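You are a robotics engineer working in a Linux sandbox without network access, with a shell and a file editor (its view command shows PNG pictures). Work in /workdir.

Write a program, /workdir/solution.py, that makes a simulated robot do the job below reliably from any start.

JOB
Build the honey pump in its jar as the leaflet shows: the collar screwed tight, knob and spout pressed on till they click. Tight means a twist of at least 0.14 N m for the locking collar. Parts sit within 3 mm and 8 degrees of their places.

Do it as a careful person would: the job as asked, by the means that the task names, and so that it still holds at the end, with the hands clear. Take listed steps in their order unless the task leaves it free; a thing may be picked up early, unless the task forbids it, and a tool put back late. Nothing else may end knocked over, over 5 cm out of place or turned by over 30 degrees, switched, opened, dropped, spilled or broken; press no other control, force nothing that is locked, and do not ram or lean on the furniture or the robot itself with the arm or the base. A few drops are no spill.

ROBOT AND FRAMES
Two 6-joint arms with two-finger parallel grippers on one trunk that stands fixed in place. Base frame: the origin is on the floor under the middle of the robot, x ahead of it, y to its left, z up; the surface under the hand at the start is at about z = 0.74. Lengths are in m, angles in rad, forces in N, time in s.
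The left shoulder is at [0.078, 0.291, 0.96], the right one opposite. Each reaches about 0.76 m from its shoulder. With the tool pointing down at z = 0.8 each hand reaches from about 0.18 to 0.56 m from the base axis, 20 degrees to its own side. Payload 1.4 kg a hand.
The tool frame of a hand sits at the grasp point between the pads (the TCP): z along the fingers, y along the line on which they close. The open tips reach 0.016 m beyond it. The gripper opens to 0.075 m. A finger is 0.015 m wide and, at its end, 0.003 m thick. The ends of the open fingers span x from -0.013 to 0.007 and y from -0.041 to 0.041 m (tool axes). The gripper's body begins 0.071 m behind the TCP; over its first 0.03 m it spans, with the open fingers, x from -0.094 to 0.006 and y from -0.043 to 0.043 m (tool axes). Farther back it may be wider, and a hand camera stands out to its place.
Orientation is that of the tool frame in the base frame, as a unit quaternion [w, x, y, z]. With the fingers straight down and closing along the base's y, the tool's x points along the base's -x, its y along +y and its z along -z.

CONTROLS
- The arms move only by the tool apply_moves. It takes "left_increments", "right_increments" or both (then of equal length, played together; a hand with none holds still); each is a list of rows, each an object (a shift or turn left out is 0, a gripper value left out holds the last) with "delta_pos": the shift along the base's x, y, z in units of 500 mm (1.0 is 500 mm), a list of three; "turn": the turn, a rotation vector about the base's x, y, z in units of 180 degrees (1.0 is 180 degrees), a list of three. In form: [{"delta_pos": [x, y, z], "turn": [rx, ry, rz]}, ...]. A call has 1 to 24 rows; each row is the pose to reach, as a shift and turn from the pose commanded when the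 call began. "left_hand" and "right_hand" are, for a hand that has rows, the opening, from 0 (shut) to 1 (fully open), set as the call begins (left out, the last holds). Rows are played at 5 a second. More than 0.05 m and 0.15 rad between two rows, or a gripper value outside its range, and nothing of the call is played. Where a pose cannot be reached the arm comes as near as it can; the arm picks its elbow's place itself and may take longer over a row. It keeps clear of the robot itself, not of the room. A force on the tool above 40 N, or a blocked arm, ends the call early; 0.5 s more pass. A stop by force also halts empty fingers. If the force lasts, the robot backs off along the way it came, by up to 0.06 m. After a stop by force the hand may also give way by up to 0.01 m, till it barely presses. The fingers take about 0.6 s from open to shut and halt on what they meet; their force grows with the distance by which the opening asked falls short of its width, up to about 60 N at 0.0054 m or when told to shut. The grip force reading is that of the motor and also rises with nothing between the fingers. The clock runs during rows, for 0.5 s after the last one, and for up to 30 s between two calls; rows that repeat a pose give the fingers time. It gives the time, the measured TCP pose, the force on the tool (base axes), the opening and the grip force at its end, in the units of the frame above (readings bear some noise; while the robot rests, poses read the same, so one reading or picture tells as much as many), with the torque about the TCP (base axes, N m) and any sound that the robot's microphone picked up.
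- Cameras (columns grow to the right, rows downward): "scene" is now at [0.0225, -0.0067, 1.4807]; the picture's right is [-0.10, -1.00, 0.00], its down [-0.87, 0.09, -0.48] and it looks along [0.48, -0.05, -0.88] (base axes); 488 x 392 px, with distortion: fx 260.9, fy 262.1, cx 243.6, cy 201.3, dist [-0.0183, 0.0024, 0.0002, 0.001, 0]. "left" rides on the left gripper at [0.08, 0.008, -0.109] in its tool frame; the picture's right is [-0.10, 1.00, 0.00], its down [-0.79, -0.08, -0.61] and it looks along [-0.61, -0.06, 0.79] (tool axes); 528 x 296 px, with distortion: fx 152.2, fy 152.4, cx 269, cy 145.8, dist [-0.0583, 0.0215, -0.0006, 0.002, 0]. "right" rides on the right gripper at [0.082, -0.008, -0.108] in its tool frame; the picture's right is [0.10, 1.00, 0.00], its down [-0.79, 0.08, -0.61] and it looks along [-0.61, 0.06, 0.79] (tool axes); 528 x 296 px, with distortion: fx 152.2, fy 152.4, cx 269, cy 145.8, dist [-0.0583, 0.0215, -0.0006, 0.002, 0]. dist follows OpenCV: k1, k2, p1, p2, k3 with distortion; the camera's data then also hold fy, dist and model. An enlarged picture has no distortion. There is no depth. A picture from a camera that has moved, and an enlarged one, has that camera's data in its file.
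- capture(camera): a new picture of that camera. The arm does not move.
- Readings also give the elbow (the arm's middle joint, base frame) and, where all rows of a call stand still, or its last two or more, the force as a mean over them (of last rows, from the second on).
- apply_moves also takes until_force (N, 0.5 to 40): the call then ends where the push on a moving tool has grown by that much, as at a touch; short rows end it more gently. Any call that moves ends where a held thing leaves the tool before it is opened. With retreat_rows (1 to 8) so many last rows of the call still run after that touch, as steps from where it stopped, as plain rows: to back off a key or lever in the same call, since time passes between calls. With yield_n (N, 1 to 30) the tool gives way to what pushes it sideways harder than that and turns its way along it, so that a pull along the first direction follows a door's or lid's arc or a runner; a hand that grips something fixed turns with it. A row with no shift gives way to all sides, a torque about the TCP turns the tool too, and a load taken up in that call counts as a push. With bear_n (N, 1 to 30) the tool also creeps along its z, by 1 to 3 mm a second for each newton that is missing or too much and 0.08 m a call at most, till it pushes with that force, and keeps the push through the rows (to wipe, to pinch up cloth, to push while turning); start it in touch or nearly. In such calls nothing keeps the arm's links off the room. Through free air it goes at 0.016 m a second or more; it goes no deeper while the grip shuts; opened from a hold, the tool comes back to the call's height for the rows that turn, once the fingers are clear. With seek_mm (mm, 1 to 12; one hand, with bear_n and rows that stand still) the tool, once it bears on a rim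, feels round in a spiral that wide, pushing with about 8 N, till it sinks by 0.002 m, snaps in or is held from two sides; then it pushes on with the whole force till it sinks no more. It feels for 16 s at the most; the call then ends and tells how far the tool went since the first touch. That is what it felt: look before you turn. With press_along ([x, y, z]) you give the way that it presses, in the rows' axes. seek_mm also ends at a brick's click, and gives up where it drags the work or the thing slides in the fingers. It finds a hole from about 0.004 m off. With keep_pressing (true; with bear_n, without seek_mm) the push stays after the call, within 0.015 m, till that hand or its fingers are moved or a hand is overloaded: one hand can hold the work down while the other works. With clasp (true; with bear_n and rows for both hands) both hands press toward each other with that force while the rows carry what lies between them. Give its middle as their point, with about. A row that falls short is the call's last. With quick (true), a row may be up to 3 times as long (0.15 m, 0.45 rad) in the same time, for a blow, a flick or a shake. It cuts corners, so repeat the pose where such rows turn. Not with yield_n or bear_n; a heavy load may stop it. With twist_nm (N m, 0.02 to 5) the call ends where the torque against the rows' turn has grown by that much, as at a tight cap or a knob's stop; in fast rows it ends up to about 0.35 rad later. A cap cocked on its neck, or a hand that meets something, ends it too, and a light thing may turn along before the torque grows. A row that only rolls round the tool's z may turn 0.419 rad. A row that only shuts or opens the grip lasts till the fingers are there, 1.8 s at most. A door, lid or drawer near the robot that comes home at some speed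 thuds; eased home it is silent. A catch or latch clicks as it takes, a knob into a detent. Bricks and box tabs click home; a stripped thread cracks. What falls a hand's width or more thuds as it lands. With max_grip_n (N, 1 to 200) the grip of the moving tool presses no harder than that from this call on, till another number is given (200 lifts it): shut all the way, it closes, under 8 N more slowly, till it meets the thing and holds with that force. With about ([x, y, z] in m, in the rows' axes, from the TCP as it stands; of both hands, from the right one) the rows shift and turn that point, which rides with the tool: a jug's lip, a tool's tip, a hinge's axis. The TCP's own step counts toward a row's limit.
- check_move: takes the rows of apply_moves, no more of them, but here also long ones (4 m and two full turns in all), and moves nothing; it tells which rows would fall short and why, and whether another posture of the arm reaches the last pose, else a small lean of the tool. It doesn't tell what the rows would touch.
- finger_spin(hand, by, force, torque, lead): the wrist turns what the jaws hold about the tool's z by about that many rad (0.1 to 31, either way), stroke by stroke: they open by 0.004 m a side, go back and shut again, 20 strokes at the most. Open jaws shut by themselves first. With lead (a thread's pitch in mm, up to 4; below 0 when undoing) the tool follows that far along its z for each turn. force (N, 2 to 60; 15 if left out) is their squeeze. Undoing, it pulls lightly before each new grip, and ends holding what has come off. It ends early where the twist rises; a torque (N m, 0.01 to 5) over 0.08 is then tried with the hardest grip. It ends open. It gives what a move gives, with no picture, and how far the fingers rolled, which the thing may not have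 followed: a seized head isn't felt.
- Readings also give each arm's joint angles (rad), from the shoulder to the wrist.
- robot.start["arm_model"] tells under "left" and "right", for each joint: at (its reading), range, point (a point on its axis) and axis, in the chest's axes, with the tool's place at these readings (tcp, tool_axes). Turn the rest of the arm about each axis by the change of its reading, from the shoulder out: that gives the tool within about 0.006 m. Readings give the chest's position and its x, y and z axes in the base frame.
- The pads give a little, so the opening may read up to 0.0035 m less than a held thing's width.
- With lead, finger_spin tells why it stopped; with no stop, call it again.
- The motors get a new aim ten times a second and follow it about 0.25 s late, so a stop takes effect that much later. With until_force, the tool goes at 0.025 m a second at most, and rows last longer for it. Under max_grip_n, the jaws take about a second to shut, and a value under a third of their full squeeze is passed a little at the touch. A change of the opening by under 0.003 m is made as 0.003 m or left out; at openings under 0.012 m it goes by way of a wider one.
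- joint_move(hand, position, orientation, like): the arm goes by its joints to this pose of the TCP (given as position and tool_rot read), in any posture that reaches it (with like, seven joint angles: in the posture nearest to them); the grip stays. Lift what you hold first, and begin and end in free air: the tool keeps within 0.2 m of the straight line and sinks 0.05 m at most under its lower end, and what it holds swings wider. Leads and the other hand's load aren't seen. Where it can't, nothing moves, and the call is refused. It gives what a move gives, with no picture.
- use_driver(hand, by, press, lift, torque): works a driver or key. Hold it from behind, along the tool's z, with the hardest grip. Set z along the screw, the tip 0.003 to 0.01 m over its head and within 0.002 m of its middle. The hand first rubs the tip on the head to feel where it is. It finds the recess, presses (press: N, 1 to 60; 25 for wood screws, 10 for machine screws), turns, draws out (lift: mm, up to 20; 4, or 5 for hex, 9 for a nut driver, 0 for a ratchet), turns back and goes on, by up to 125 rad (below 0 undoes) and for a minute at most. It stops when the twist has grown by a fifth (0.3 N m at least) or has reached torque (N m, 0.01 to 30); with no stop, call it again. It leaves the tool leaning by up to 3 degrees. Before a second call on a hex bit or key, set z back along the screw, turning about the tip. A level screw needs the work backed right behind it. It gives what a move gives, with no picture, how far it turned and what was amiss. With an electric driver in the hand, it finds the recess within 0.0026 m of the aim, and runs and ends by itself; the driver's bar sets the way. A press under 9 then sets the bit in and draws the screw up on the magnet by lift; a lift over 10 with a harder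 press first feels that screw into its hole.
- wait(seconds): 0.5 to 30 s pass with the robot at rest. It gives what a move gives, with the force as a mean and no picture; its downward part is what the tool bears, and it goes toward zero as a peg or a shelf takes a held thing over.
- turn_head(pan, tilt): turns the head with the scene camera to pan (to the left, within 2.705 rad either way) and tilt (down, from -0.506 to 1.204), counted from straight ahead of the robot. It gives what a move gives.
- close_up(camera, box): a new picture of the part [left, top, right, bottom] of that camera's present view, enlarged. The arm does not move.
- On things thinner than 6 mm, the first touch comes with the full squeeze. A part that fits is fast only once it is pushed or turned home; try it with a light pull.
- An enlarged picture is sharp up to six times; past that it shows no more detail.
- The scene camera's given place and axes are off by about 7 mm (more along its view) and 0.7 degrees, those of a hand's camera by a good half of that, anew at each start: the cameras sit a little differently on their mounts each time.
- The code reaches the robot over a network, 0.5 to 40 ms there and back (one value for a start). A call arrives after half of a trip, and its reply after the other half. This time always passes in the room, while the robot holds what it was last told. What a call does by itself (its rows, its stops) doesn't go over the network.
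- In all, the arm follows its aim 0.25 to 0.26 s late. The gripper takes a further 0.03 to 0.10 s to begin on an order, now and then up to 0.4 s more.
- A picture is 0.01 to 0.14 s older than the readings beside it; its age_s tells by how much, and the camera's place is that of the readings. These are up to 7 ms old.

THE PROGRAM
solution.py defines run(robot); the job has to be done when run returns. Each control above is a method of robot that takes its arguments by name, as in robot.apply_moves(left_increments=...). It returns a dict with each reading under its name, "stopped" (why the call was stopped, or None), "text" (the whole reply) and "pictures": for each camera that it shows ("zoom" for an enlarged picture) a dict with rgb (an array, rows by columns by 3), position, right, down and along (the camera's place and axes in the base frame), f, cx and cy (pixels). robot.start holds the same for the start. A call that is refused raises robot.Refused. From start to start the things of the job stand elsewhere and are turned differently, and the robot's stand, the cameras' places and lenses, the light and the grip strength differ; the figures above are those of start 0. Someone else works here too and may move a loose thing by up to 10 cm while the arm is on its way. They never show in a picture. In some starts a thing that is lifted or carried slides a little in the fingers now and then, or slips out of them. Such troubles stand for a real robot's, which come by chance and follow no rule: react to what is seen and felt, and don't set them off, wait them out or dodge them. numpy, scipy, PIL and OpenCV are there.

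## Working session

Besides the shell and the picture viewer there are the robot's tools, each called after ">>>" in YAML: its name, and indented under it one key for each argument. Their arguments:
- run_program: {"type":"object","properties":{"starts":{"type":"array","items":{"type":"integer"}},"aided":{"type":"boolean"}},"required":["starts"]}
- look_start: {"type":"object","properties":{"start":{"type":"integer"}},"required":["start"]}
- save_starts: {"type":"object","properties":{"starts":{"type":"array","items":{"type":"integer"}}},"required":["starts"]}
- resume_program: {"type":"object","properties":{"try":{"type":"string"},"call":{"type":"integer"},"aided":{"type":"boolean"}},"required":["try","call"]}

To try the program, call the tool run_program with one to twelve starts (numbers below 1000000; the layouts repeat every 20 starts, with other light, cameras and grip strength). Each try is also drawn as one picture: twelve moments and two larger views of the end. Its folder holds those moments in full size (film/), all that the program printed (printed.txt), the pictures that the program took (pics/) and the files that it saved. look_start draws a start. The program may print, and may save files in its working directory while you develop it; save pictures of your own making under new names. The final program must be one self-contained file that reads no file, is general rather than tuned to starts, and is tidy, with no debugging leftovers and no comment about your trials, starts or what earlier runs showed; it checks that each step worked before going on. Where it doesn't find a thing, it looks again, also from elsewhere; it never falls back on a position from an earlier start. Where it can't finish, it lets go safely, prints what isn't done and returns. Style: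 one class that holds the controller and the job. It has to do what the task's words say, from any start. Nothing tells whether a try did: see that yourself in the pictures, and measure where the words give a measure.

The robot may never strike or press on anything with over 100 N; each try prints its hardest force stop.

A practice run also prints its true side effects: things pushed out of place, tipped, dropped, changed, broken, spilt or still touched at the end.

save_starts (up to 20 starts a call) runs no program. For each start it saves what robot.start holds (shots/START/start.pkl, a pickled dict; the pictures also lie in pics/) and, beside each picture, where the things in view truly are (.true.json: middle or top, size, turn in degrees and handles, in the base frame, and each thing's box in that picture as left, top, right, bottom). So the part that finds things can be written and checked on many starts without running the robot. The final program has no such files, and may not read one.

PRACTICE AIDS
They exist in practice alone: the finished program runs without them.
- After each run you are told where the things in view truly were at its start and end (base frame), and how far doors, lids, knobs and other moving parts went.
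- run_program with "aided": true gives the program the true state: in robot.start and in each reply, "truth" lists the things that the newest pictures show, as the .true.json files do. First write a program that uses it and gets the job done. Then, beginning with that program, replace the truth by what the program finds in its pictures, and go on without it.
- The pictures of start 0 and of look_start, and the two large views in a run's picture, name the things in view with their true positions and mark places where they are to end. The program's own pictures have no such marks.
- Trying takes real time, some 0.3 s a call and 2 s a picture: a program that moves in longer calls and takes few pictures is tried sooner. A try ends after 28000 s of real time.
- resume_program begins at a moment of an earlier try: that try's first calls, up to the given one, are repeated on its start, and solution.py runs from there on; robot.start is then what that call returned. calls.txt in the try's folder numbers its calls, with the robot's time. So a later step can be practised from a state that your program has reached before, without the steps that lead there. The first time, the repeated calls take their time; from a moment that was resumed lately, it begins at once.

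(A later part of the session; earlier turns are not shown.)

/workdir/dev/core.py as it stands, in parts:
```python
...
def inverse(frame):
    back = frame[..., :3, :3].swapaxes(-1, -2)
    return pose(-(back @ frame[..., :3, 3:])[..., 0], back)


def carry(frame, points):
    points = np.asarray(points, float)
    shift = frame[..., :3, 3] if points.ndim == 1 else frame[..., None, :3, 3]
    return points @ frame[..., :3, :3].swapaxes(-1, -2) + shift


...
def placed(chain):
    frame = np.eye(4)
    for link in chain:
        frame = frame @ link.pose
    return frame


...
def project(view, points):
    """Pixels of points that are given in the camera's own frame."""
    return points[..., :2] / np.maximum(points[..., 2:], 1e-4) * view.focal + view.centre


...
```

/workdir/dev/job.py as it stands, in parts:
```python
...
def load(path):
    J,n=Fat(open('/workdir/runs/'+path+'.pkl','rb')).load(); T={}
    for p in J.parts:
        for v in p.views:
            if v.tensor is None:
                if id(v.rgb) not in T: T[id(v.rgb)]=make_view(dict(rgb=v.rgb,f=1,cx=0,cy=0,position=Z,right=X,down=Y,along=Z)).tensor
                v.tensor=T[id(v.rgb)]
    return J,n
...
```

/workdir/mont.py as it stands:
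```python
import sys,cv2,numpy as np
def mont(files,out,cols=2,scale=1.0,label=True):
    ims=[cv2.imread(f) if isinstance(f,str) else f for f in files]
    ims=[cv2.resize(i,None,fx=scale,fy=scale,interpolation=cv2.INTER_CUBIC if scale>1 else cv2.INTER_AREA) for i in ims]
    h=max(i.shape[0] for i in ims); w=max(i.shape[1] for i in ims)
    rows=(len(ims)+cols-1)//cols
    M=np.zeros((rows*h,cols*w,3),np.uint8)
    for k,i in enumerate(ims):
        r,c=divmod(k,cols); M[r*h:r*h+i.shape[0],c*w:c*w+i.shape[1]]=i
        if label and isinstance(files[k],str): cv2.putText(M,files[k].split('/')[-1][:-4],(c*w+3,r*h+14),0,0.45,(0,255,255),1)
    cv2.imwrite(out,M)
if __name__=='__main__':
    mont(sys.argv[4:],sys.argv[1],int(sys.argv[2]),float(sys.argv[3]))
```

```bash
cd /workdir && cat src/k_handle.py src/l_job.py
```

```text
    # ---- handling

    def pick(self, part):
        """Takes a loose part and lifts it."""
        arm, grip, width = self.plan_pick(part)
        planned = placed(part.chain) @ grip
        part.tried.append(planned[:3, 2])
        self.set_fingers(arm, width + SPARE)
        self.travel(arm, motor_angles(arm, planned @ pose(-APPROACH * Z)))
        if not self.confirm(arm, part) or length(twist(planned, placed(part.chain) @ grip) * REACH) > 8 * MM:
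            raise RuntimeError(f"the {part.name} was not where it had been")
        tool = placed(part.chain) @ grip
        self.close_in(arm, tool)
        self.grasp(arm, width, part.force)
        slip = twist(tool, arm.tool.pose) * (1, 0, 1, 0, 1, 0)
        held = node(inverse(twisted(grip, slip)), 2 * MM, 3 * DEG)
        arm.part, part.width, part.chain, part.views, part.guesses = part, arm.width, (arm.tool, held), [], []
        self.lift(arm)
        part.tried.pop()

    def close_in(self, arm, tool):
        """Brings the open fingers along their length to a grip."""
        for back, within in (0.6 * APPROACH, 2.5 * MM), (0, 1.2 * MM):
            self.glide(arm, tool @ pose(-back * Z))
            self.line_up(arm, tool @ pose(-back * Z), tool[:3, 2], within)

    def grasp(self, arm, width, force):
        """Shuts the fingers gently, and then firmly if they have met something of this width."""
        self.set_fingers(arm, 0, 8)
        if abs(arm.width - width) > 3.5 * MM:
            self.back_off(arm, width + SPARE)
            raise RuntimeError("the fingers missed the part")
        self.set_fingers(arm, 0, force)

    def lift(self, arm):
        """Raises the held part straight up, clear of what it stood on."""
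        held, top = self.held_pose(arm), self.gate_pose(arm.part.seat.gates[0])[2, 3] + HOVER
        self.glide(arm, pose((top - held[2, 3] if on_pump(held) else 40 * MM) * Z) @ true_links(arm, arm.wanted)[6])

    def back_off(self, arm, opening):
        """Opens the fingers and draws the hand back along them."""
        self.set_fingers(arm, opening)
        self.glide(arm, arm.tool.pose @ pose(-APPROACH * Z))

    def let_go(self, arm):
        part, arm.part = arm.part, None
        part.chain = node(arm.tool.pose @ part.chain[1].pose, 3 * MM, 5 * DEG),
        self.back_off(arm, arm.width + RELEASE + 1 * MM)

    def held_pose(self, arm):
        return arm.tool.pose @ arm.part.chain[1].pose

    def measure(self, arm, around, radius, helpers=(), hosts=()):
        """Places the held part in the hand, and what it is to go on, by all cameras that can see them."""
        part, held = arm.part, arm.part.chain[1]
        hands = [arm, *helpers]
        views = [view for hand in hands for view in self.look(hand, around, radius)]
        views.append(self.snap(self.scene, around, radius))
        zooms = views[1::2] + views[-1:]
        slips = twist_grid(steps(-12, 12, 1.5), [0], steps(-12, 12, 1.5), [0], steps(-24, 24, 2), [0])
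        pad = pose(8 * MM * Z)
        slips, doubt = pad @ twisted(np.eye(4), slips) @ inverse(pad), length(slips / np.repeat([8 * MM, 16 * DEG], 3))
        motions = arm.tool.pose @ slips @ inverse(arm.tool.pose)
        scores = sum(try_motions(view, motions, max(1.0, 0.7 * MM * view.size[1] / 2 / radius), [part.name])
                     for view in zooms)
        held.pose = held.prior = slips[(scores - 0.04 * doubt).argmax()] @ held.pose
        nodes = [held, self.scene.chain[0], *[hand.tool for hand in helpers]]
        nodes += [host.chain[0] for host in hosts if host.chain]
        names = [part.name, *LANDMARKS, *[host.name for host in hosts]]
        fit(views, nodes, np.array([1.5, 1, 0.6, 0.3, 0]) * MM, names)
        for link in nodes[2 + len(helpers):]:
            link.prior = link.pose
        return zooms

    def attend(self, arm, point, descent):
        """Sends the free hand to watch a point from across the line of sight of this arm, which is to descend."""
        helper, own = self.other(arm), unit(point - placed(arm.chain)[:3, 3])
        lowered = [thing(item.name, item.shape, node(pose(-descent * Z)), *item.chain, margin=5 * MM)
                   for item in arm.things]

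        def worth(sights):
            return np.abs(np.cross(sights[:, :3, 2], own)[:, 2]) + 0.3 * sights[:, 2, 2]
        return [helper] * self.go_to_watch(helper, point, (0.24, 0.28, 0.33, 0.4), worth, lowered)

    def tool_over(self, arm, gate, turn, height):
        """The tool's pose with the held part so high over a gate."""
        return pose(height * Z) @ self.gate_pose(gate) @ turn @ inverse(arm.part.chain[1].pose)

    def offset(self, arm, gate, turn):
        """How far the held part is from entering a gate."""
        mouth = carry(placed(gate.host.chain), gate.point)
        return carry(arm.tool.pose @ inverse(self.tool_over(arm, gate, turn, 0)), mouth) - mouth

    def align(self, arm, gate, turn, helpers):
        """Brings the held part to just over a gate."""
        part = arm.part
        for _ in range(4):
            mouth = carry(placed(gate.host.chain), gate.point)
            middle = (mouth + carry(self.held_pose(arm), part.shape.middle)) / 2
            self.measure(arm, middle, 0.8 * part.shape.reach + 25 * MM, helpers, [gate.host])
            miss, tool = self.offset(arm, gate, turn), self.tool_over(arm, gate, turn, 5 * MM)
            if length(miss[:2]) < 1.2 * gate.within and miss[2] < 9 * MM:
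                return
            if miss[2] > 12 * MM:
                self.glide(arm, tool)
            point = carry(inverse(self.tool_over(arm, gate, turn, 0)), carry(placed(gate.host.chain), gate.point))
            self.line_up(arm, tool, -Z, gate.within, point)
            if gate.within > 1.2 * MM:
                return

    def seek(self, arm, force=5):
        """Feels round on a rim till the held part sinks in."""
        self.send(arm, [arm.aim] * 2, bear_n=force, seek_mm=4, press_along=[0, 0, -1])

    def put(self, arm, turn, depth):
        """Lowers the held part through the gates of its seat, watched by the other hand."""
        gates = arm.part.seat.gates
        self.travel(arm, motor_angles(arm, self.tool_over(arm, gates[0], turn, HOVER)))
        descent = self.held_pose(arm)[2, 3] - self.gate_pose(gates[-1])[2, 3] + depth
        helpers = self.attend(arm, carry(placed(gates[-1].host.chain), gates[-1].point).clip((-1, -1, 0.1)), descent)
        for gate in gates:
            for _ in range(4):
                self.align(arm, gate, turn, helpers)
                below = min(depth, 9 * MM)
                self.glide(arm, self.tool_over(arm, gate, turn, -below), 0.06)
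                if self.offset(arm, gate, turn)[2] > 5.5 * MM - below:
                    self.seek(arm)
                if self.offset(arm, gate, turn)[2] < 5.5 * MM - below:
                    break
                self.glide(arm, self.tool_over(arm, gate, turn, 12 * MM))
            else:
                raise RuntimeError(f"the {arm.part.name} did not go in")
        if depth > below:
            self.glide(arm, self.tool_over(arm, gate, turn, -depth), 0.15)
        return helpers

    def press(self, arm, turn, depth):
        """Pushes the held part home, harder by steps and then rocking it, till it clicks."""
        part, gate = arm.part, arm.part.seat.gates[-1]
        rocks = [spin(axis, 2.5 * DEG) for axis in (Y, -Y, X, -X)]
        for push, rock in [(push, np.eye(4)) for push in range(8, 41, 4)] + [(40, rock) for rock in rocks]:
            arm.push = push
            if self.clicked or not self.glide(arm, self.tool_over(arm, gate, rock @ turn, -depth)):
                break
        arm.push = 0.0
        self.glide(arm, self.tool_over(arm, gate, turn, part.seat.height - self.gate_pose(gate)[2, 3]))

    # ---- the job

    def set_seats(self):
        """For each part: the gates that it passes, how deep it may be let go, and the height at which it rests."""
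        kit, jar = self.kit, Record(name="jar", chain=())

        def gate(host, point, height, within):
            return Record(host=host, point=np.multiply(point, MM), height=height * MM, within=within * MM)

        def seat(height, depths, *gates, clicks=False, shades=None, play=((0.8, 0.8, 3), 2.5)):
            return Record(height=height * MM, depths=np.multiply(depths, MM), gates=gates, clicks=clicks, shades=shades,
                          play=(np.multiply(play[0], MM), np.multiply(play[1], DEG)))
        barrel, outlet, rod = (kit.body, (*BARREL, 112)), (kit.body, (*OUTLET, 103.7)), (kit.plunger, (0, 0, 85))
        kit.body.seat = seat(4.3, [16], gate(jar, (0, 0, JAR_TOP), 0, 6), gate(jar, (0, 0, 18), 0, 1.5),
                             play=((0.6, 0.6, 0.05), (0.05, 0.05, 1)))
        kit.first_ball.seat = seat(20, [4, 2, 0, -3, -6], gate(*barrel, -8, 1.5), shades=(4, 13.8))
        kit.second_ball.seat = seat(20, [4, 2, 0, -3, -6], gate(*outlet, -8, 1), shades=(4, 10.7))
        kit.spring.seat = seat(28, [30, 22, 15], gate(*barrel, 0, 0.6), shades=(10.2, 13.8))
        kit.plunger.seat = seat(83, [35, 25], gate(*barrel, 0, 0.4))
        kit.lid.seat = seat(90.3, [26, 20, 14], gate(kit.body, (0, 0, 165), 0, 5), gate(kit.body, (0, 0, 112), 0, 0.6))
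        kit.collar.seat = seat(100.2, [14, 10], gate(*rod, 23, 1), gate(*barrel, 0, 0.6))
        kit.ring.seat = seat(120.4, [25, 18, 12], gate(*rod, 0, 0.8))
        kit.knob.seat = seat(158, [11], gate(*rod, 0, 0.6), clicks=True)
        kit.spout.seat = seat(108.4, [17], gate(*outlet, -16, 0.8), clicks=True)

    def holding(self, arm):
        """The grip as it now is."""
        return Record(tools=inverse(arm.part.chain[1].pose)[None], widths=np.array([arm.width]))

    def holder(self, part):
        return next((arm for arm in self.arms if arm.part is part), None)

    def set_down(self, arm, spots, costs=0.0, limit=np.inf):
        """Sets the held part down at the best of some spots, if that costs less than a limit."""
        part = arm.part
        frames = spots[:, None] @ part.symmetries
        costs = self.hold_costs(arm, frames, self.holding(arm), self.standing(part))[..., 0].T + costs
        if costs.min(initial=np.inf) >= limit:
            return False
        tool = frames[np.unravel_index(costs.T.argmin(), costs.T.shape)] @ inverse(part.chain[1].pose)
        self.travel(arm, motor_angles(arm, pose(35 * MM * Z) @ tool))
        self.glide(arm, pose(-1 * MM * Z) @ tool)
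        self.let_go(arm)
        return True

    def bring(self, part):
        """Gets a part into a hand that can put it on its seat; gives the arm, the part's turn and its depth."""
        for _ in range(5):
            if not self.holder(part):
                self.locate(part)
                self.pick(part)
            arm = self.holder(part)
            self.measure(arm, carry(self.held_pose(arm), part.shape.middle), part.shape.reach + 25 * MM)
            costs = self.seat_costs(arm, part, self.holding(arm))[..., 0]
            if costs.min() > 20 and self.set_down(arm, *self.detours(part, self.direct_costs(part))[:2], costs.min()):
                continue
            if np.isfinite(costs.min()):
                depth, turn = np.unravel_index(costs.argmin(), costs.shape)
                return arm, part.symmetries[turn], part.seat.depths[depth]
        raise RuntimeError(f"no grip was found with which the {part.name} goes in")

    def peer(self, part):
        """Looks down a tube for a part: the metal that it shades is as bright as the tube's rim while it is bare."""
        gate, rest = part.seat.gates[0], self.rest_pose(part)
        mouth, (inner, outer) = carry(placed(gate.host.chain), gate.point), part.seat.shades
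        for arm in self.view_closely(mouth, (0.17, 0.2, 0.24), lambda sights: -40 * sights[:, 2, 2],
                                     squints=steps(-40, 40, 20) * DEG):
            view = self.look(arm, mouth, 30 * MM)[1]
            shaded = carry(rest, hoop(inner, 0) * MM)
            shaded = shaded[~hidden(placed(view.chain)[:3, 3], shaded, view.things)]
            self.shown = view, shaded, mouth + hoop(outer, 0) * MM
            return not len(shaded) or colours(view, shaded).mean() < 0.6 * colours(view, self.shown[2]).mean()
        return False

    def seated(self, part, hands=()):
        """Whether the cameras show a part on its seat, and it has clicked if it should."""
        rest = self.rest_pose(part)
        if part.seat.shades:
            part.chain = ()
            return self.peer(part)
        hands = hands or self.view_closely(carry(rest, part.shape.middle).clip((-1, -1, 0.1)), (0.2, 0.25, 0.3),
                                           lambda sights: -np.abs(sights[:, 2, 2] + 0.6))
        if not self.watch(part, rest, hands):
            return False
        off = twist(rest, placed(part.chain)) / (3 * MM, 3 * MM, 3 * MM, 6 * DEG, 6 * DEG, 5 * DEG)
        return np.abs(off[:5 if part.round else 6]).max() < 1 and (self.clicked or not part.seat.clicks)

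    def install(self, part):
        """Puts a part on its seat and sees that it is there."""
        elsewhere = not part.offered or self.holder(part) or (part.chain and not on_pump(placed(part.chain)))
        if elsewhere or not self.seated(part):
            arm, turn, depth = self.bring(part)
            self.clicked, part.offered = False, True
            helpers = self.put(arm, turn, depth)
            if part.seat.clicks:
                self.press(arm, turn, depth)
            self.let_go(arm)
            if not self.seated(part, [arm, *helpers]):
                raise RuntimeError(f"the {part.name} is not home")
        part.done = True

    def twist_test(self, arm, stroke):
        """The twist that the collar stands in a short turn, beyond what that turn takes with open fingers."""
        twists = []
        for opening in COLLAR_WIDTH + RELEASE, 0:
            self.drive(arm, stroke[:1])
            self.set_fingers(arm, opening, 25)
            self.drive(arm, stroke[1:2], 0.2)
            twists.append(self.reply[arm.name + "_ft_torque"][2])
        self.set_fingers(arm, COLLAR_WIDTH + RELEASE)
        return twists[1] - twists[0]

    def turn_collar(self, arm, stroke):
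        """One stroke and the way back with open fingers; tells whether the collar went along to its end."""
        self.grasp(arm, COLLAR_WIDTH, 22)
        arm.push = 4.0
        free = self.drive(arm, stroke[::2], 0.9, twist_nm=0.3)
        arm.push = 0.0
        self.set_fingers(arm, COLLAR_WIDTH + RELEASE)
        reached = length(stroke - arm.angles).argmin()
        self.drive(arm, [*stroke[reached:0:-2], stroke[0]])
        return free

    def tighten(self, collar):
        """Screws the collar down till it is tight."""
        arm, grips = self.plan_strokes()
        self.set_fingers(arm, COLLAR_WIDTH + RELEASE)
        home = pose(np.r_[self.rest_pose(collar)[:2, 3], COLLAR_HOME])
        self.travel(arm, motor_angles(arm, home @ grips[0] @ pose(-APPROACH * Z)))
        self.look(arm, home[:3, 3], 50 * MM)
        self.close_in(arm, home @ grips[0])
        stroke = np.array([motor_angles(arm, home @ grip) for grip in grips])
        for _ in range(400 // len(stroke)):
            if not self.turn_collar(arm, stroke) and self.twist_test(arm, stroke) > TIGHT:
                break
        else:
            raise RuntimeError("the collar does not come tight")
        self.back_off(arm, COLLAR_WIDTH + RELEASE)
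        collar.seat.height = COLLAR_HOME
        if not self.seated(collar):
            raise RuntimeError("the collar is tight, but not down on the lid")

    def stand_down(self):
        """Clears the hands from the work; what they hold is set down on the board."""
        for arm in self.arms:
            arm.push = 0.0
            with contextlib.suppress(*self.troubles):
                if arm.part:
                    self.lift(arm)
                    self.set_down(arm, self.free_spots(arm.part))
                elif self.gaps(arm, arm.angles[None], self.standing())[0] < 10 * MM:
                    self.back_off(arm, arm.width + RELEASE)
        for arm in self.arms:
            with contextlib.suppress(*self.troubles):
                self.park(arm)

    def persist(self, step, *arguments):
        """Tries a step till it works; tells whether it did."""
        for _ in range(ATTEMPTS):
            try:
                step(*arguments)
                return True
            except self.troubles as trouble:
                print(f"Trouble: {trouble}.")
                self.stand_down()
        return False

    def build(self):
        tasks = [("find the kit", self.find_kit), ("find the parts", self.find_parts)]
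        for part in self.parts:
            tasks.append((f"fit the {part.name}", self.install, part))
            if part is self.kit.collar:
                tasks.append(("tighten the collar", self.tighten, part))
        while tasks and self.persist(*tasks[0][1:]):
            tasks.pop(0)
        self.stand_down()
        print("Not done: " + ", ".join(task[0] for task in tasks) if tasks else "The pump is built.")


def run(robot):
    HoneyPump(robot).build()
```

```bash
cd /workdir && cat dev/job.py dev/kit.py dev/det.py dev/ed.py lg sv.py build.py; ls dev runs; df -h /workdir | tail -1
```

```text
"""dev harness: logs the methods, saves overlays and states"""
import sys; sys.path.insert(0,'/workdir/dev')
from kit import *
import kit
SHOTS=[]; LOG=[None]
def truth_err(J,part):
    T=truth_of(J.layout); n=part.name.split()[-1]
    if n not in T or n=='ball' or 'jar' not in T or not part.chain: return ''
    o=np.array(T['jar']['centre'])*(1,1,0)+(0,0,.754); F=placed(part.chain)
    tilt=angle_between(F[:3,2],Z)/DEG; tt=T[n].get('tilt',0)
    if n in('ring','spring'): tilt=min(tilt,180-tilt); tt=min(tt,180-tt)
    return '%.1f/%.0f'%(length(carry(F,part.shape.middle)+o-T[n]['centre'])/MM,tilt-tt)
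def layout_of(): return int(os.getcwd().split('start')[-1].split('_')[0])%20
class Slim(pickle.Pickler):
    def persistent_id(s,o): return 'T' if isinstance(o,np.ndarray) and o.dtype==np.float32 and o.ndim==3 and o.shape[2]==3 and o.shape[0]>200 else None
class Fat(pickle.Unpickler):
    def persistent_load(s,pid): return None
def load(path):
    J,n=Fat(open('/workdir/runs/'+path+'.pkl','rb')).load(); T={}
    for p in J.parts:
        for v in p.views:
            if v.tensor is None:
                if id(v.rgb) not in T: T[id(v.rgb)]=make_view(dict(rgb=v.rgb,f=1,cx=0,cy=0,position=Z,right=X,down=Y,along=Z)).tensor
                v.tensor=T[id(v.rgb)]
    return J,n
def save_state(J,name):
    r,t=J.robot,J.troubles; J.robot=J.troubles=J.shown=None
    with open(name+'.pkl','wb') as f: Slim(f).dump((J,r.n))
    J.robot,J.troubles=r,t; P(f'== state {name} at call {r.n}')
def desc(t): return 'tilt %.0f head %.0f'%(angle_between(t[:3,2],-Z)/DEG,np.arctan2(t[1,2],t[0,2])/DEG)
def P(*a): print(*a,flush=True,file=LOG[0] or sys.stdout)
def where(part):
    if not part.chain: return 'nowhere'
    F=placed(part.chain); return f"{(F[:3,3]/MM).round(1)} {(rotvec(F[:3,:3])/DEG).round(1) if not part.round else (F[:3,2]).round(2)}"
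class Job(HoneyPump):
    verbose=1
    def tag(s): return f'[{s.robot.n}]'
    def shot(s,views,text,names=None):
        for k,v in enumerate(views):
            im=draw(v,1,rad=.55,text=f'{s.robot.n} {text}' if not k else '',names=names)
            views[k]=v; SHOTS.append(cv2.resize(im,(round(im.shape[1]*296/im.shape[0]),296)))
        os.makedirs('s',exist_ok=True); cv2.imwrite(f's/{s.robot.n:04d}.jpg',np.hstack(SHOTS),[1,90]); SHOTS.clear()
    def take(s,reply):
        super().take(reply)
        extra=[l[:110] for l in reply['text'].split('\n') if not l.startswith(('time_s','left_','right_','chest','head pan','left joints','right joints'))]
        if extra: P(s.tag(),'!!',extra,[a.angles.round(2) for a in s.arms] if 'reach' in reply['text'] else '')
    def persist(s,step,*a):
        name=step.__name__+('_'+a[0].name.replace(' ','_') if a else ''); s.finished=getattr(s,'finished',[])
        if name in s.finished: return True
        def logged(*a):
            try: step(*a)
            except Exception as e:
                tb=traceback.extract_tb(e.__traceback__)
                P(s.tag(),'TROUBLE',name,repr(e)[:200],' < '.join(f.name for f in tb[::-1] if f.filename.endswith('core.py')))
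                if not isinstance(e,RuntimeError): P(traceback.format_exc())
                s.trouble_count=getattr(s,'trouble_count',0)+1
                if s.trouble_count>s.most_troubles: raise KeyError('too many troubles')
                raise
        ok=super().persist(logged,*a)
        P(s.tag(),'DONE' if ok else 'FAILED',name,'t=%.0f'%s.robot.now)
        if ok:
            s.finished.append(name)
            if name!='find_kit': save_state(s,name.replace('install_',''))
        return ok
    def survey(s,gaze,views):
        V=super().survey(gaze,views)
        P(s.tag(),'survey',' | '.join(f'{p.name[:4]} {p.score:.2f} {truth_err(s,p)}' for p in s.parts if not p.done and len(p.chain)<2))
        mont([draw(v,1,rad=.6) for v in V[-8:]],f'survey{s.robot.n}.png',4,1); return V
    def confirm(s,arm,part,afresh=False):
        was=placed(part.chain); r=super().confirm(arm,part,afresh)
        if on_pump(was): return r
        P(s.tag(),'confirm',part.name,arm.name,'%.2f'%part.score,truth_err(s,part),mm(twist(was,placed(part.chain))) if r else 'GONE')
        s.shot(showing(part.views[-1:],part,*(part.chain or (node(was),))),f'{part.name} {part.score:.2f}'); return r
    def plan_pick(s,part):
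        t=time.process_time(); arm,g,w=r=super().plan_pick(part); P(s.tag(),'plan',part.name,arm.name,np.round(s.cost,2),'w %.1f'%(w/MM),desc(placed(part.chain)@g),'at',where(part),'%.0fs'%(time.process_time()-t)); return r
    def set_down(s,arm,*a):
        part=arm.part; r=super().set_down(arm,*a); P(s.tag(),'set_down',r,where(part),a[2:]); return r
    def put(s,arm,turn,depth):
        P(s.tag(),'put',arm.part.name,arm.name,desc(s.tool_over(arm,arm.part.seat.gates[0],turn,0)),depth/MM,'cost %.1f'%s.seat_costs(arm,arm.part,s.holding(arm)).min())
        h=super().put(arm,turn,depth); P(s.tag(),'  in, offset',(s.offset(arm,arm.part.seat.gates[-1],turn)/MM).round(1),'helpers',len(h)); return h
    def line_up(s,arm,tool,direction,within,point=(0,0,0)):
        e=lambda: ((carry(arm.tool.pose,point)-carry(tool,point))/MM).round(1)
        n=s.robot.n; m0=e()
        try: super().line_up(arm,tool,direction,within,point)
        finally:
            if s.verbose and s.robot.n>n: P(s.tag(),'  line_up',s.robot.n-n,m0,'->',e())
    def watch(s,part,frame,hands):
        r=super().watch(part,frame,hands); V=s.shown
        P(s.tag(),'watch',part.name,'%.2f'%part.score,where(part),np.round([agreement([v],part.name)[0] for v in V],2)); s.shot(V,'watch '+part.name); return r
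    def peer(s,part):
        s.shown=None; r=super().peer(part)
        if s.shown:
            v,a,b=s.shown; B=colours(v,b).mean(1); A=colours(v,a).mean(1) if len(a) else np.zeros(1)
            P(s.tag(),'peer',part.name,r,'n',len(a),'spot %.0f rim %.0f/%.0f ratio %.2f'%(A.mean(),B.mean(),np.median(B),A.mean()/B.mean()),'eye',(placed(v.chain)[:3,3]/MM).round())
            s.shot([v],'peer '+part.name,names=['x']); pickle.dump((slim(v),a,b),open(f'peer{s.robot.n}_{part.name[:2]}_{int(part.offered)}.pk','wb'))
        else: P(s.tag(),'peer',part.name,'NO POSTURE')
        return r
    def install(s,part):
        if part.seat.shades and not part.offered and s.references: s.peer(part)
        super().install(part)
    def twist_test(s,arm,stroke):
        t=super().twist_test(arm,stroke); P(s.tag(),'twist_test %.2f'%t); return t
    def turn_collar(s,arm,stroke):
        v,s.verbose=s.verbose,0
        try: r=super().turn_collar(arm,stroke)
        finally: s.verbose=v
        P(s.tag(),'  stroke',arm.name,len(stroke),r); return r
    def glide(s,arm,tool,*a,**k):
        r=super().glide(arm,tool,*a,**k)
        if s.verbose>1 or not r or arm.push: P(s.tag(),'  glide',arm.push,((arm.tool.pose-tool)[:3,3]/MM).round(1),'F',s.reply[arm.name+'_wrist_force'],s.reply[arm.name+'_ft_torque'])
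        return r
    def grasp(s,arm,width,force):
        try: super().grasp(arm,width,force)
        finally:
            if s.verbose: P(s.tag(),'  grasp %.1f -> %.1f  %.0fN'%(width/MM,arm.width/MM,s.reply[arm.name+'_grasp_force']))
    def measure(s,arm,around,radius,helpers=(),hosts=()):
        held=arm.part.chain[1]; was=held.pose; F0=s.held_pose(arm); H=[placed(h.chain) for h in hosts]; V=super().measure(arm,around,radius,helpers,hosts)
        d=held.pose@inverse(was); F=s.held_pose(arm)
        P(s.tag(),'measure',arm.part.name,'slip',mm(twist(np.eye(4),d)),'at',(F[:3,3]/MM).round(1),(F[:2,2]/DEG).round(1),'agree',np.round([agreement([v],arm.part.name)[0] for v in V],2),*[f'host {where(h)}' for h in hosts if h.chain])
        s.shot(V,'measure '+arm.part.name); return V
def resume(robot,path):
    spy=Spy(robot); J,spy.n=load(path); J.robot=spy; J.troubles=RuntimeError,ValueError,robot.Refused
    refresh(J); J.reply=robot.start; return spy,J
def refresh(J):
    for p,q in zip(J.parts,kit_parts()):
        for k,v in vars(q).items():
            if k not in('chain','views','done','guesses','offered','tried') or not hasattr(p,k): setattr(p,k,v)
    J.set_seats(); J.trouble_count=0
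def offline(path):
    J,n=load(path); J.robot=Record(n=n); refresh(J); return J
def near(J,arm,q,w=None,within=.06):
    f=true_links(arm,q); w=arm.width if w is None else w
    for it in J.standing():
        it=Record(**{**vars(it),'margin':0})
        r=[min(clearance(f[6]@pose(s*w/2*Y),FINGER_BEADS[s],[it],.1) for s in(-1,1)),clearance(f[6],PALM_BEADS,[it],.1)]+[clearance(f[k],b,[it],.1) for k,b in LIMB_BEADS.items()]
        if min(r)<within: print('   ',it.name,(np.array(r)/MM).round())
def play(robot,state=None,references=False,most=6,verbose=1):
    t0=time.time(); LOG[0]=open('log.txt','w')
    if state: spy,J=resume(robot,state)
    else: spy=Spy(robot); J=Job(spy); J.layout=layout_of()
    J.references,J.most_troubles,J.verbose=references,most,verbose
    try: J.build()
    except Exception as e: P(traceback.format_exc()); print('CRASH',repr(e))
    print('real %.0f cpu %.0f'%(time.time()-t0,time.process_time()))
"""dev helpers: drawing, logging, truth"""
import sys,time,pickle,os,json,glob,traceback
sys.path.insert(0,'/workdir'); sys.path.insert(0,'/workdir/dev')
import core
from core import *
from mont import mont
np.set_printoptions(precision=4,suppress=True,linewidth=170)
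def draw(view,scale=2,names=None,rad=0.7,text=''):
    im=cv2.resize(view.rgb[:,:,::-1],None,fx=scale,fy=scale,interpolation=cv2.INTER_CUBIC)
    for it in view.things:
        if not len(it.shape.edges) or (names and it.name not in names): continue
        _,px,n=outline(view,it,view.things)
        for p in (px+0.5)*scale-0.5: cv2.circle(im,(int(p[0]*16),int(p[1]*16)),int(16*rad),(255,0,255) if it.name in LANDMARKS else (0,255,255) if 'finger' in it.name else (0,255,0),-1,cv2.LINE_AA,4)
    if text: cv2.putText(im,text,(3,16),0,.55,(0,0,0),3); cv2.putText(im,text,(3,16),0,.55,(0,255,255),1)
    return im
def mm(t): return np.r_[t[...,:3]*1000,t[...,3:]/DEG].round(1)
class Spy:
    """counts and times the robot's calls"""
    def __init__(s,robot): s.r=robot; s.start=robot.start; s.Refused=robot.Refused; s.n=0; s.t={}; s.truth={}; s.tape=[robot.start]
    def __getattr__(s,name):
        f=getattr(s.r,name)
        def call(**kw):
            t=time.time(); r=f(**kw); s.n+=1; e=s.t.setdefault(name,[0,0]); e[0]+=1; e[1]=round(e[1]+time.time()-t,1)
            for k in r.get('truth') or []: s.truth[k['name'].split()[-1]]=k
            pass
            s.now=r.get('time_s',0)
            return r
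        return call
def truth_of(layout):
    f=f'/tmp/truth{layout}.pkl'
    if not os.path.exists(f):
        T={}
        for g in glob.glob('/workdir/shots/*/pics/*.true.json'):
            if int(g.split('/')[3])%20==layout:
                for t in json.load(open(g))['things']: T.setdefault(t['name'].split()[-1],t)
        pickle.dump(T,open(f,'wb'))
    return pickle.load(open(f,'rb'))
def slim(v): return Record(**{k:x for k,x in v.__dict__.items() if k not in('tensor','distances','camera')},cam=v.camera.name)

class Replay:
    def __init__(s,run):
        s.tape=pickle.load(open(f'/workdir/runs/{run}/tape.pkl','rb')); s.start=s.tape[0]; s.k=0; s.Refused=KeyError
    def __getattr__(s,name):
        def call(**kw):
            s.k+=1; n,_,r=s.tape[s.k]; assert n==name,(s.k,n,name); return r
        return call
def revive(v):
    """recompute the tensor of a slimmed view"""
    w=make_view(dict(rgb=v.rgb,f=v.focal[0],fy=v.focal[1],cx=v.centre[0]+.5,cy=v.centre[1]+.5,position=v.told[:3,3],right=v.told[:3,0],down=v.told[:3,1],along=v.told[:3,2]))
    v.tensor=w.tensor; v.camera=Record(name=v.cam); return v
def crops(V,point,radius=.06,size=230,names=None,most=6):
    """enlarged crops around a world point from the views that show it"""
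    out=[]
    for v in V:
        p=carry(inverse(placed(v.chain)),point); c=project(v,p); r=v.focal[0]*radius/max(p[2],.01)
        if p[2]<=0 or (c<0).any() or (c>v.size).any(): continue
        s=size/2/r; im=cv2.warpAffine(v.rgb[:,:,::-1],np.array([[s,0,size/2-s*c[0]],[0,s,size/2-s*c[1]]]),(size,size),flags=cv2.INTER_CUBIC)
        for it in v.things:
            if len(it.shape.edges) and (it.name in names if names else True):
                for q in (outline(v,it,v.things)[1]-c)*s+size/2:
                    if (abs(q)<2000).all(): cv2.circle(im,(int(q[0]*16),int(q[1]*16)),9,(255,0,255) if it.name in LANDMARKS else (0,255,255) if 'finger' in it.name else (0,255,0),-1,cv2.LINE_AA,4)
        out.append((-r,im))
    out=[im for _,im in sorted(out,key=lambda t:t[0])][:most]
    return out+[np.zeros((size,size,3),np.uint8)]*(most-len(out))
import sys; sys.path.insert(0,'/workdir/dev')
from job import *
runs=sorted(glob.glob('runs/018_*')+glob.glob('runs/019_*'),key=lambda r:int(r.split('start')[1])%20)
sel=[int(a) for a in sys.argv[1:]]
J=HoneyPump.__new__(HoneyPump); J.parts=kit_parts()
def load(lay):
    run=[r for r in runs if int(r.split('start')[1])%20==lay][0]
    D=pickle.load(open(run+'/survey.pkl','rb')); V=[revive(v) for v in D['views']]
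    V=V[:4]+V[5::3]+V[6::3]
    for v in V:
        for it in v.things: it.shape.opaque=True
    return V
if __name__=='__main__':
  G=[p.guesses for p in J.parts]
  for lay in sel:
    V=load(lay); J.layout=lay; J.chance=np.random.default_rng(0); t0=time.time()
    for p,g in zip(J.parts,G): p.chain=(); p.guesses=g
    J.look_over=lambda g: V
    found=[clues(v) for v in V]; tee=[best_fit(J.parts[1],[g],found)[0] for g in G[1]]
    W=J.survey(0,[])
    print(lay,'tees %.2f %.2f'%tuple(tee),' | '.join(f'{p.name[:4]} {p.score:.2f} {truth_err(J,p) or (placed(p.chain)[:3,3]/MM).round() if p.chain else "-"}' for p in J.parts),'%.0fs'%(time.time()-t0),flush=True)
def sub(f,a,b,n=1):
    p='/workdir/src/'+f+'.py'; s=open(p).read(); assert s.count(a)>=1,(f,a); assert n==0 or s.count(a)==1,('many',f,a); open(p,'w').write(s.replace(a,b))
def cut(f,a,b,new):
    p='/workdir/src/'+f+'.py'; s=open(p).read(); i=s.index(a); j=s.index(b,i) if b else len(s); open(p,'w').write(s[:i]+new+s[j:])
#!/bin/bash
# lg RUN from to : log lines between two calls
awk -v a=$2 -v b=$3 '/^\[[0-9]+\]/{n=substr($1,2,length($1)-2)+0} n>=a&&n<=b' runs/$1/log.txt | grep -v "stops so far: [0-9]*'\] $\|== state\|^  \|^$" | sed 's/  */ /g; s/\[ /[/g; s/ \]/]/g' | cut -c1-${4:-190}
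import sys,cv2,numpy as np
run=sys.argv[1]; ims=[cv2.imread(f'runs/{run}/s/{int(n):04d}.jpg') if n.isdigit() else cv2.imread(f'runs/{run}/{n}') for n in sys.argv[2:]]
rows=[[]]
for im in ims:
    if sum(i.shape[1] for i in rows[-1])+im.shape[1]>1600 and rows[-1]: rows.append([])
    rows[-1].append(im)
H=lambda r:max(i.shape[0] for i in r)
rows=[np.hstack([np.pad(i,((0,H(r)-i.shape[0]),(0,0),(0,0))) for i in r]) for r in rows]
w=max(r.shape[1] for r in rows)
cv2.imwrite('/tmp/a.png',np.vstack([np.pad(r,((0,0),(0,w-r.shape[1]),(0,0))) for r in rows]))
import glob,sys
src=''.join(open(f).read() for f in sorted(glob.glob('/workdir/src/*.py')))
open('/workdir/dev/core.py','w').write(src)
if len(sys.argv)>1 and sys.argv[1]=='final': open('/workdir/solution.py','w').write(src)
print(src.count('\n'),'lines; longest',max(map(len,src.split('\n'))))
dev:
__pycache__
core.py
det.py
det2.py
ed.py
geo0.py
job.py
kit.py
models0.py
press_run.py
rb.py
shapefit.py
show.py
steps_run.py
survey_run.py
t1.py
t2.py
t3.py
t4.py
t5.py
t6.py
t7.py
t8.py

runs:
002_start1
003_start1
007_start1
008_start1
009_start1
010_start1
011_start1
012_start2
012_start3
013_start3
014_start2
014_start3
015_start3
016_start3
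017_start3
018_start0
018_start1
018_start2
018_start3
018_start4
018_start5
018_start6
018_start7
018_start8
018_start9
019_start10
019_start11
019_start12
019_start13
019_start14
019_start16
019_start18
019_start19
019_start55
019_start57
020_start1
021_start3
021_start5
022_start3
022_start5
023_start3
024_start3
025_start3
026_start3
027_start23
027_start3
028_start3
029_start3
030_start3
031_start3
032_start3
033_start3
034_start3
035_start3
036_start3
037_start3
038_start3
039_start3
040_start3
041_start0
041_start1
041_start3
041_start9
/dev/vda        252G  5.0G   77G   7% /
```

```bash
cd /workdir && for r in 041_start0 041_start1 041_start3 041_start9; do echo == $r; grep -E "measure (first|second)|peer|== state|TROUBLE" runs/$r/log.txt | sed 's/  */ /g; s/\[ /[/g; s/ \]/]/g' | cut -c1-170; done; ls runs/041_start0
```

```text
== 041_start0
== state find_parts at call 29
[36] TROUBLE install_body RuntimeError('the body was not where it had been') pick < bring < install
== state body at call 120
[124] peer first ball True n 0 spot 0 rim 158/187 ratio 0.00 eye [4. 19. 289.]
[142] measure first ball slip [-0.4 -0.2 1.9 -0. -6. -0.] at [-125.1 204.6 53.] [-4.6 3.9] agree [0.91 0.]
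[149] measure first ball slip [0.4 0. -1. -0. 2. 0.] at [0.6 20.4 149.7] [1.3 -1.2] agree [0.92 0.5 0.93] host [0.4 0.3 4.3] [-0. 0. -0.5]
[159] peer first ball True n 0 spot 0 rim 177/211 ratio 0.00 eye [2. 21. 288.]
== state first_ball at call 159
[162] peer second ball True n 0 spot 0 rim 183/228 ratio 0.00 eye [-1. -24. 278.]
[179] measure second ball slip [-3.3 0.4 1.5 -0. 6. 0.] at [-126.5 115.1 49.8] [1.7 6.3] agree [0.83 0.]
[186] measure second ball slip [-1.4 -0.1 -1.1 -0. 10. 0.] at [-2.2 -26.4 137.9] [7.3 7.3] agree [0.85 0.5 0.] host [-0.1 0.1 4.2] [-0. -0. 0.]
[193] measure second ball slip [-0.1 -0. -0. -0. 0. -0.] at [0.1 -27.2 118.9] [0.1 0.1] agree [0.85 0.59 0.] host [-0.1 0.3 4.2] [-0. -0. -0.]
[200] measure second ball slip [-0. -0. 0.1 -0. 0. 0.] at [-0.6 -25.6 119.5] [0.2 0.] agree [0.86 0.59 0.] host [-0. 0.1 4.2] [-0. -0. -0.2]
[207] peer second ball True n 0 spot 0 rim 194/211 ratio 0.00 eye [1. -26. 280.]
== state second_ball at call 207
[210] peer spring True n 0 spot 0 rim 160/192 ratio 0.00 eye [1. 19. 288.]
[249] peer spring True n 0 spot 0 rim 232/239 ratio 0.00 eye [0. 19. 288.]
== state spring at call 249
== state plunger at call 307
== state lid at call 361
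== state collar at call 449
== state tighten_collar at call 539
== state ring at call 583
== state knob at call 669
[727] TROUBLE install_spout RuntimeError('the spout is not home') install
== state spout at call 807
== 041_start1
== state find_parts at call 29
[48] TROUBLE install_body RuntimeError('the body slipped out of the fingers') send < drive < follow < travel < set_down < bring < install
[98] TROUBLE install_body RuntimeError('the body was not where it had been') pick < bring < install
== state body at call 156
[159] peer first ball True n 0 spot 0 rim 196/208 ratio 0.00 eye [3. 17. 287.]
[181] measure first ball slip [-0.5 0.3 1.2 -0. -2. -0.] at [-123.9 206.9 50.] [-1.2 -1.4] agree [0.85 0.]
[188] measure first ball slip [2.5 -0.2 -1.5 0. -6. -0.] at [1.2 15.4 147.2] [-6. -2.7] agree [0.82 0.4 0.] host [0.6 0.3 3.4] [0. 0. 0.5]
[200] peer first ball True n 0 spot 0 rim 214/248 ratio 0.00 eye [1. 14. 283.]
== state first_ball at call 200
[204] peer second ball True n 0 spot 0 rim 227/234 ratio 0.00 eye [3. -28. 272.]
[223] measure second ball slip [-0.8 0.2 0.6 -0. -4. -0.] at [-126.8 114. 51.1] [-2.6 -2.2] agree [0.86 0.]
[230] measure second ball slip [3.3 -0.1 0.6 0. -18. 0.] at [4.7 -28.7 140.2] [-16.1 -8.4] agree [0.9 0.84 0.] host [0.3 0.2 3.5] [0. 0. 0.4]
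[230] TROUBLE install_second_ball RuntimeError("the right arm can't reach that far") drive < glide < align < put < install
[260] measure second ball slip [2.1 0.1 3. 0. 0. -0.] at [-128.3 63.5 38.7] [0.7 0.2] agree [0.92 0.]
[269] measure second ball slip [1.7 0.1 1. -0. -10. 0.] at [2.9 -32.3 142.7] [0.5 10.1] agree [0.72 0.85 0.67] host [0.7 0. 3.5] [0. 0.1 -0.]
[281] measure second ball slip [0.1 -0.1 -0.2 -0. 0. 0.] at [0.4 -26.4 122.7] [0.8 -0.] agree [0.69 0.58 0.72] host [0.9 0.5 3.6] [0. 0. 0.8]
[288] measure second ball slip [0.1 0. -0.1 -0. -0. 0.] at [0.7 -24.9 121.8] [0.6 -0.] agree [0.8 0.62 0.7] host [0.9 0.3 3.6] [0. 0. 0.5]
[296] peer second ball True n 0 spot 0 rim 168/197 ratio 0.00 eye [3. -26. 236.]
== state second_ball at call 296
[299] peer spring True n 0 spot 0 rim 157/190 ratio 0.00 eye [2. 28. 254.]
[352] peer spring True n 0 spot 0 rim 207/226 ratio 0.00 eye [1. 21. 286.]
== state spring at call 352
== state plunger at call 433
[468] TROUBLE install_lid RuntimeError('the right arm did not get through') travel < set_down < bring < install
[490] TROUBLE install_lid RuntimeError('the right arm did not get through') travel < set_down < bring < install
== 041_start3
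== state find_parts at call 27
== state body at call 69
[73] peer first ball True n 0 spot 0 rim 180/234 ratio 0.00 eye [1. 21. 287.]
[90] measure first ball slip [-3.6 0.3 2.9 0. 8. -0.] at [-126.7 115.6 52.] [2. 8.] agree [0.81 0.]
[97] measure first ball slip [3.3 0.1 -2.7 -0. -6. 0.] at [-2.5 18.9 149.] [-5. -3.2] agree [0.7 0.49 0.] host [0.4 0.9 4.3] [-0. -0. 0.1]
[106] peer first ball True n 0 spot 0 rim 166/183 ratio 0.00 eye [1. 21. 287.]
== state first_ball at call 106
[109] peer second ball True n 0 spot 0 rim 150/142 ratio 0.00 eye [2. -24. 278.]
[126] measure second ball slip [-3.2 -0.4 5.4 -0. 2. 0.] at [-125.4 207.7 48.7] [1. 2.4] agree [0.58 0.]
[133] measure second ball slip [0.8 0.5 -4.9 0. 8. -0.] at [-6.9 -27.8 140.2] [7.5 4.7] agree [0.77 0.51 0.] host [-1.3 1.1 4.3] [-0. -0. -2.6]
[141] measure second ball slip [5.6 -0.1 -5.1 0. -8. -0.] at [-7.5 -27.4 121.4] [-7. -3.7] agree [0.36 0.6 0.] host [-0.9 0.3 4.3] [-0. -0. -1.]
[149] measure second ball slip [-2.3 0.2 2.8 0. -4. 0.] at [2.5 -24.1 120.] [-3.3 -1.9] agree [0.64 0.28 0.] host [-0.6 1.2 4.3] [-0. -0. -2.9]
[157] measure second ball slip [13.6 -0.1 5.8 -0. -2. 0.] at [-9.4 -29.5 109.7] [-2. -1.] agree [0.2 0.31 0.01] host [-2.1 2.2 4.3] [-0.1 -0.1 -3.8]
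[165] peer second ball True n 0 spot 0 rim 150/142 ratio 0.00 eye [-3. -23. 277.]
== state second_ball at call 165
[168] peer spring True n 0 spot 0 rim 170/194 ratio 0.00 eye [-1. 21. 287.]
[200] TROUBLE install_spring RuntimeError('the left hand has met something') line_up < align < put < install
[214] TROUBLE install_spring RuntimeError('the spring was not where it had been') pick < bring < install
[218] peer spring True n 0 spot 0 rim 92/61 ratio 0.00 eye [1. 22. 287.]
== state spring at call 218
[283] TROUBLE install_plunger RuntimeError('the plunger is not home') install
[311] TROUBLE install_plunger RuntimeError('no hand can get at the plunger') plan_pick < pick < bring < install
[312] TROUBLE install_plunger RuntimeError('no hand can get at the plunger') plan_pick < pick < bring < install
== 041_start9
== state find_parts at call 29
== state body at call 119
[123] peer first ball True n 0 spot 0 rim 182/199 ratio 0.00 eye [-0. 19. 285.]
[138] measure first ball slip [-1.7 0.3 2.5 -0. -4. -0.] at [-125.4 116. 52.9] [-2.8 -2.4] agree [0.85 0.]
[145] measure first ball slip [2.7 -0.2 -1.9 -0. -6. 0.] at [-0.6 19.8 152.4] [-6.1 -1.7] agree [0.82 0.65 0.28] host [-0.1 0.8 5.3] [-0. -0. 0.1]
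[156] peer first ball True n 0 spot 0 rim 176/180 ratio 0.00 eye [-2. 21. 282.]
== state first_ball at call 156
[159] peer second ball True n 0 spot 0 rim 200/205 ratio 0.00 eye [1. -28. 280.]
[202] measure second ball slip [0.9 0.3 0.4 -0. -8. 0.] at [-126.6 204. 50.2] [-7.3 0.3] agree [0.86 0.]
[209] measure second ball slip [-0.9 -0.3 -1.5 -0. 8. -0.] at [1.8 -26.7 140.7] [7.5 2.2] agree [0.87 0.41 0.59] host [0.1 0.6 5.2] [-0.1 -0. 0.1]
[215] measure second ball slip [-0. 0.1 0.2 -0. 0. -0.] at [-1.5 -25.4 120.3] [0.4 -0.1] agree [0.83 0.73 0.76] host [0.2 0.3 5.1] [-0.1 -0. -0.3]
[221] measure second ball slip [-1.4 -0.1 -0.3 -0. 10. 0.] at [-0.6 -25.9 122.6] [9.9 2.4] agree [0.74 0.65 0.68] host [-0. 0.4 5.] [-0.2 -0.1 -0.1]
[227] measure second ball slip [-0.4 0.1 0.5 0. 0. 0.] at [-0.8 -24.8 120.1] [0.2 0.2] agree [0.76 0.51 0.] host [0.1 0.5 5.] [-0.2 -0.1 -0.2]
[234] peer second ball True n 0 spot 0 rim 167/184 ratio 0.00 eye [1. -24. 279.]
== state second_ball at call 234
[237] peer spring True n 0 spot 0 rim 167/180 ratio 0.00 eye [-3. 19. 286.]
[293] TROUBLE install_spring RuntimeError('the left hand has met something') line_up < align < put < install
[341] peer spring True n 0 spot 0 rim 158/178 ratio 0.00 eye [0. 21. 286.]
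== state spring at call 341
== state plunger at call 416
[459] TROUBLE install_lid RuntimeError('the right arm did not get through') travel < put < install
== state lid at call 529
== state collar at call 603
== state tighten_collar at call 747
[793] TROUBLE install_ring RuntimeError('the ring is not home') install
== state ring at call 800
[803] TROUBLE install_knob RuntimeError('no hand can get at the knob') plan_pick < pick < bring < install
[807] TROUBLE install_knob RuntimeError('no hand can get at the knob') plan_pick < pick < bring < install
body.pkl
calls.txt
collar.pkl
film
film.png
find_parts.pkl
first_ball.pkl
knob.pkl
lid.pkl
log.txt
peer124_fi_0.pk
peer159_fi_1.pk
peer162_se_0.pk
peer207_se_1.pk
peer210_sp_0.pk
peer249_sp_1.pk
pics
plunger.pkl
printed.txt
ring.pkl
s
second_ball.pkl
solution.py
spout.pkl
spring.pkl
survey29.png
survey57.png
tighten_collar.pkl
```

```bash
cd /workdir
cat > /tmp/p.py <<'E'
import sys; sys.path.insert(0,'/workdir/dev')
from kit import *
fs=sorted(glob.glob('/workdir/runs/041_*/peer*.pk'),key=lambda f:(f.split('_')[-2],f.split('/')[-2],f[-4]))
ims=[]
for f in fs:
    v,a,b=pickle.load(open(f,'rb'))
    c=project(v,carry(inverse(placed(v.chain)),b)); m=c.mean(0); r=np.ptp(c,axis=0).max()*.75
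    s=70/r; im=cv2.warpAffine(v.rgb[:,:,::-1],np.array([[s,0,70-s*m[0]],[0,s,70-s*m[1]]]),(140,140),flags=cv2.INTER_CUBIC)
    cv2.putText(im,f.split('start')[1][0]+f[-8:-3],(2,12),0,.45,(0,0,255),1); ims.append(im)
print(len(ims))
while len(ims)%8: ims.append(ims[0]*0)
cv2.imwrite('/tmp/a.png',cv2.resize(np.vstack([np.hstack(ims[k:k+8]) for k in range(0,len(ims),8)]),None,fx=1.35,fy=1.35))
E
python3 /tmp/p.py
```

```text
24
```

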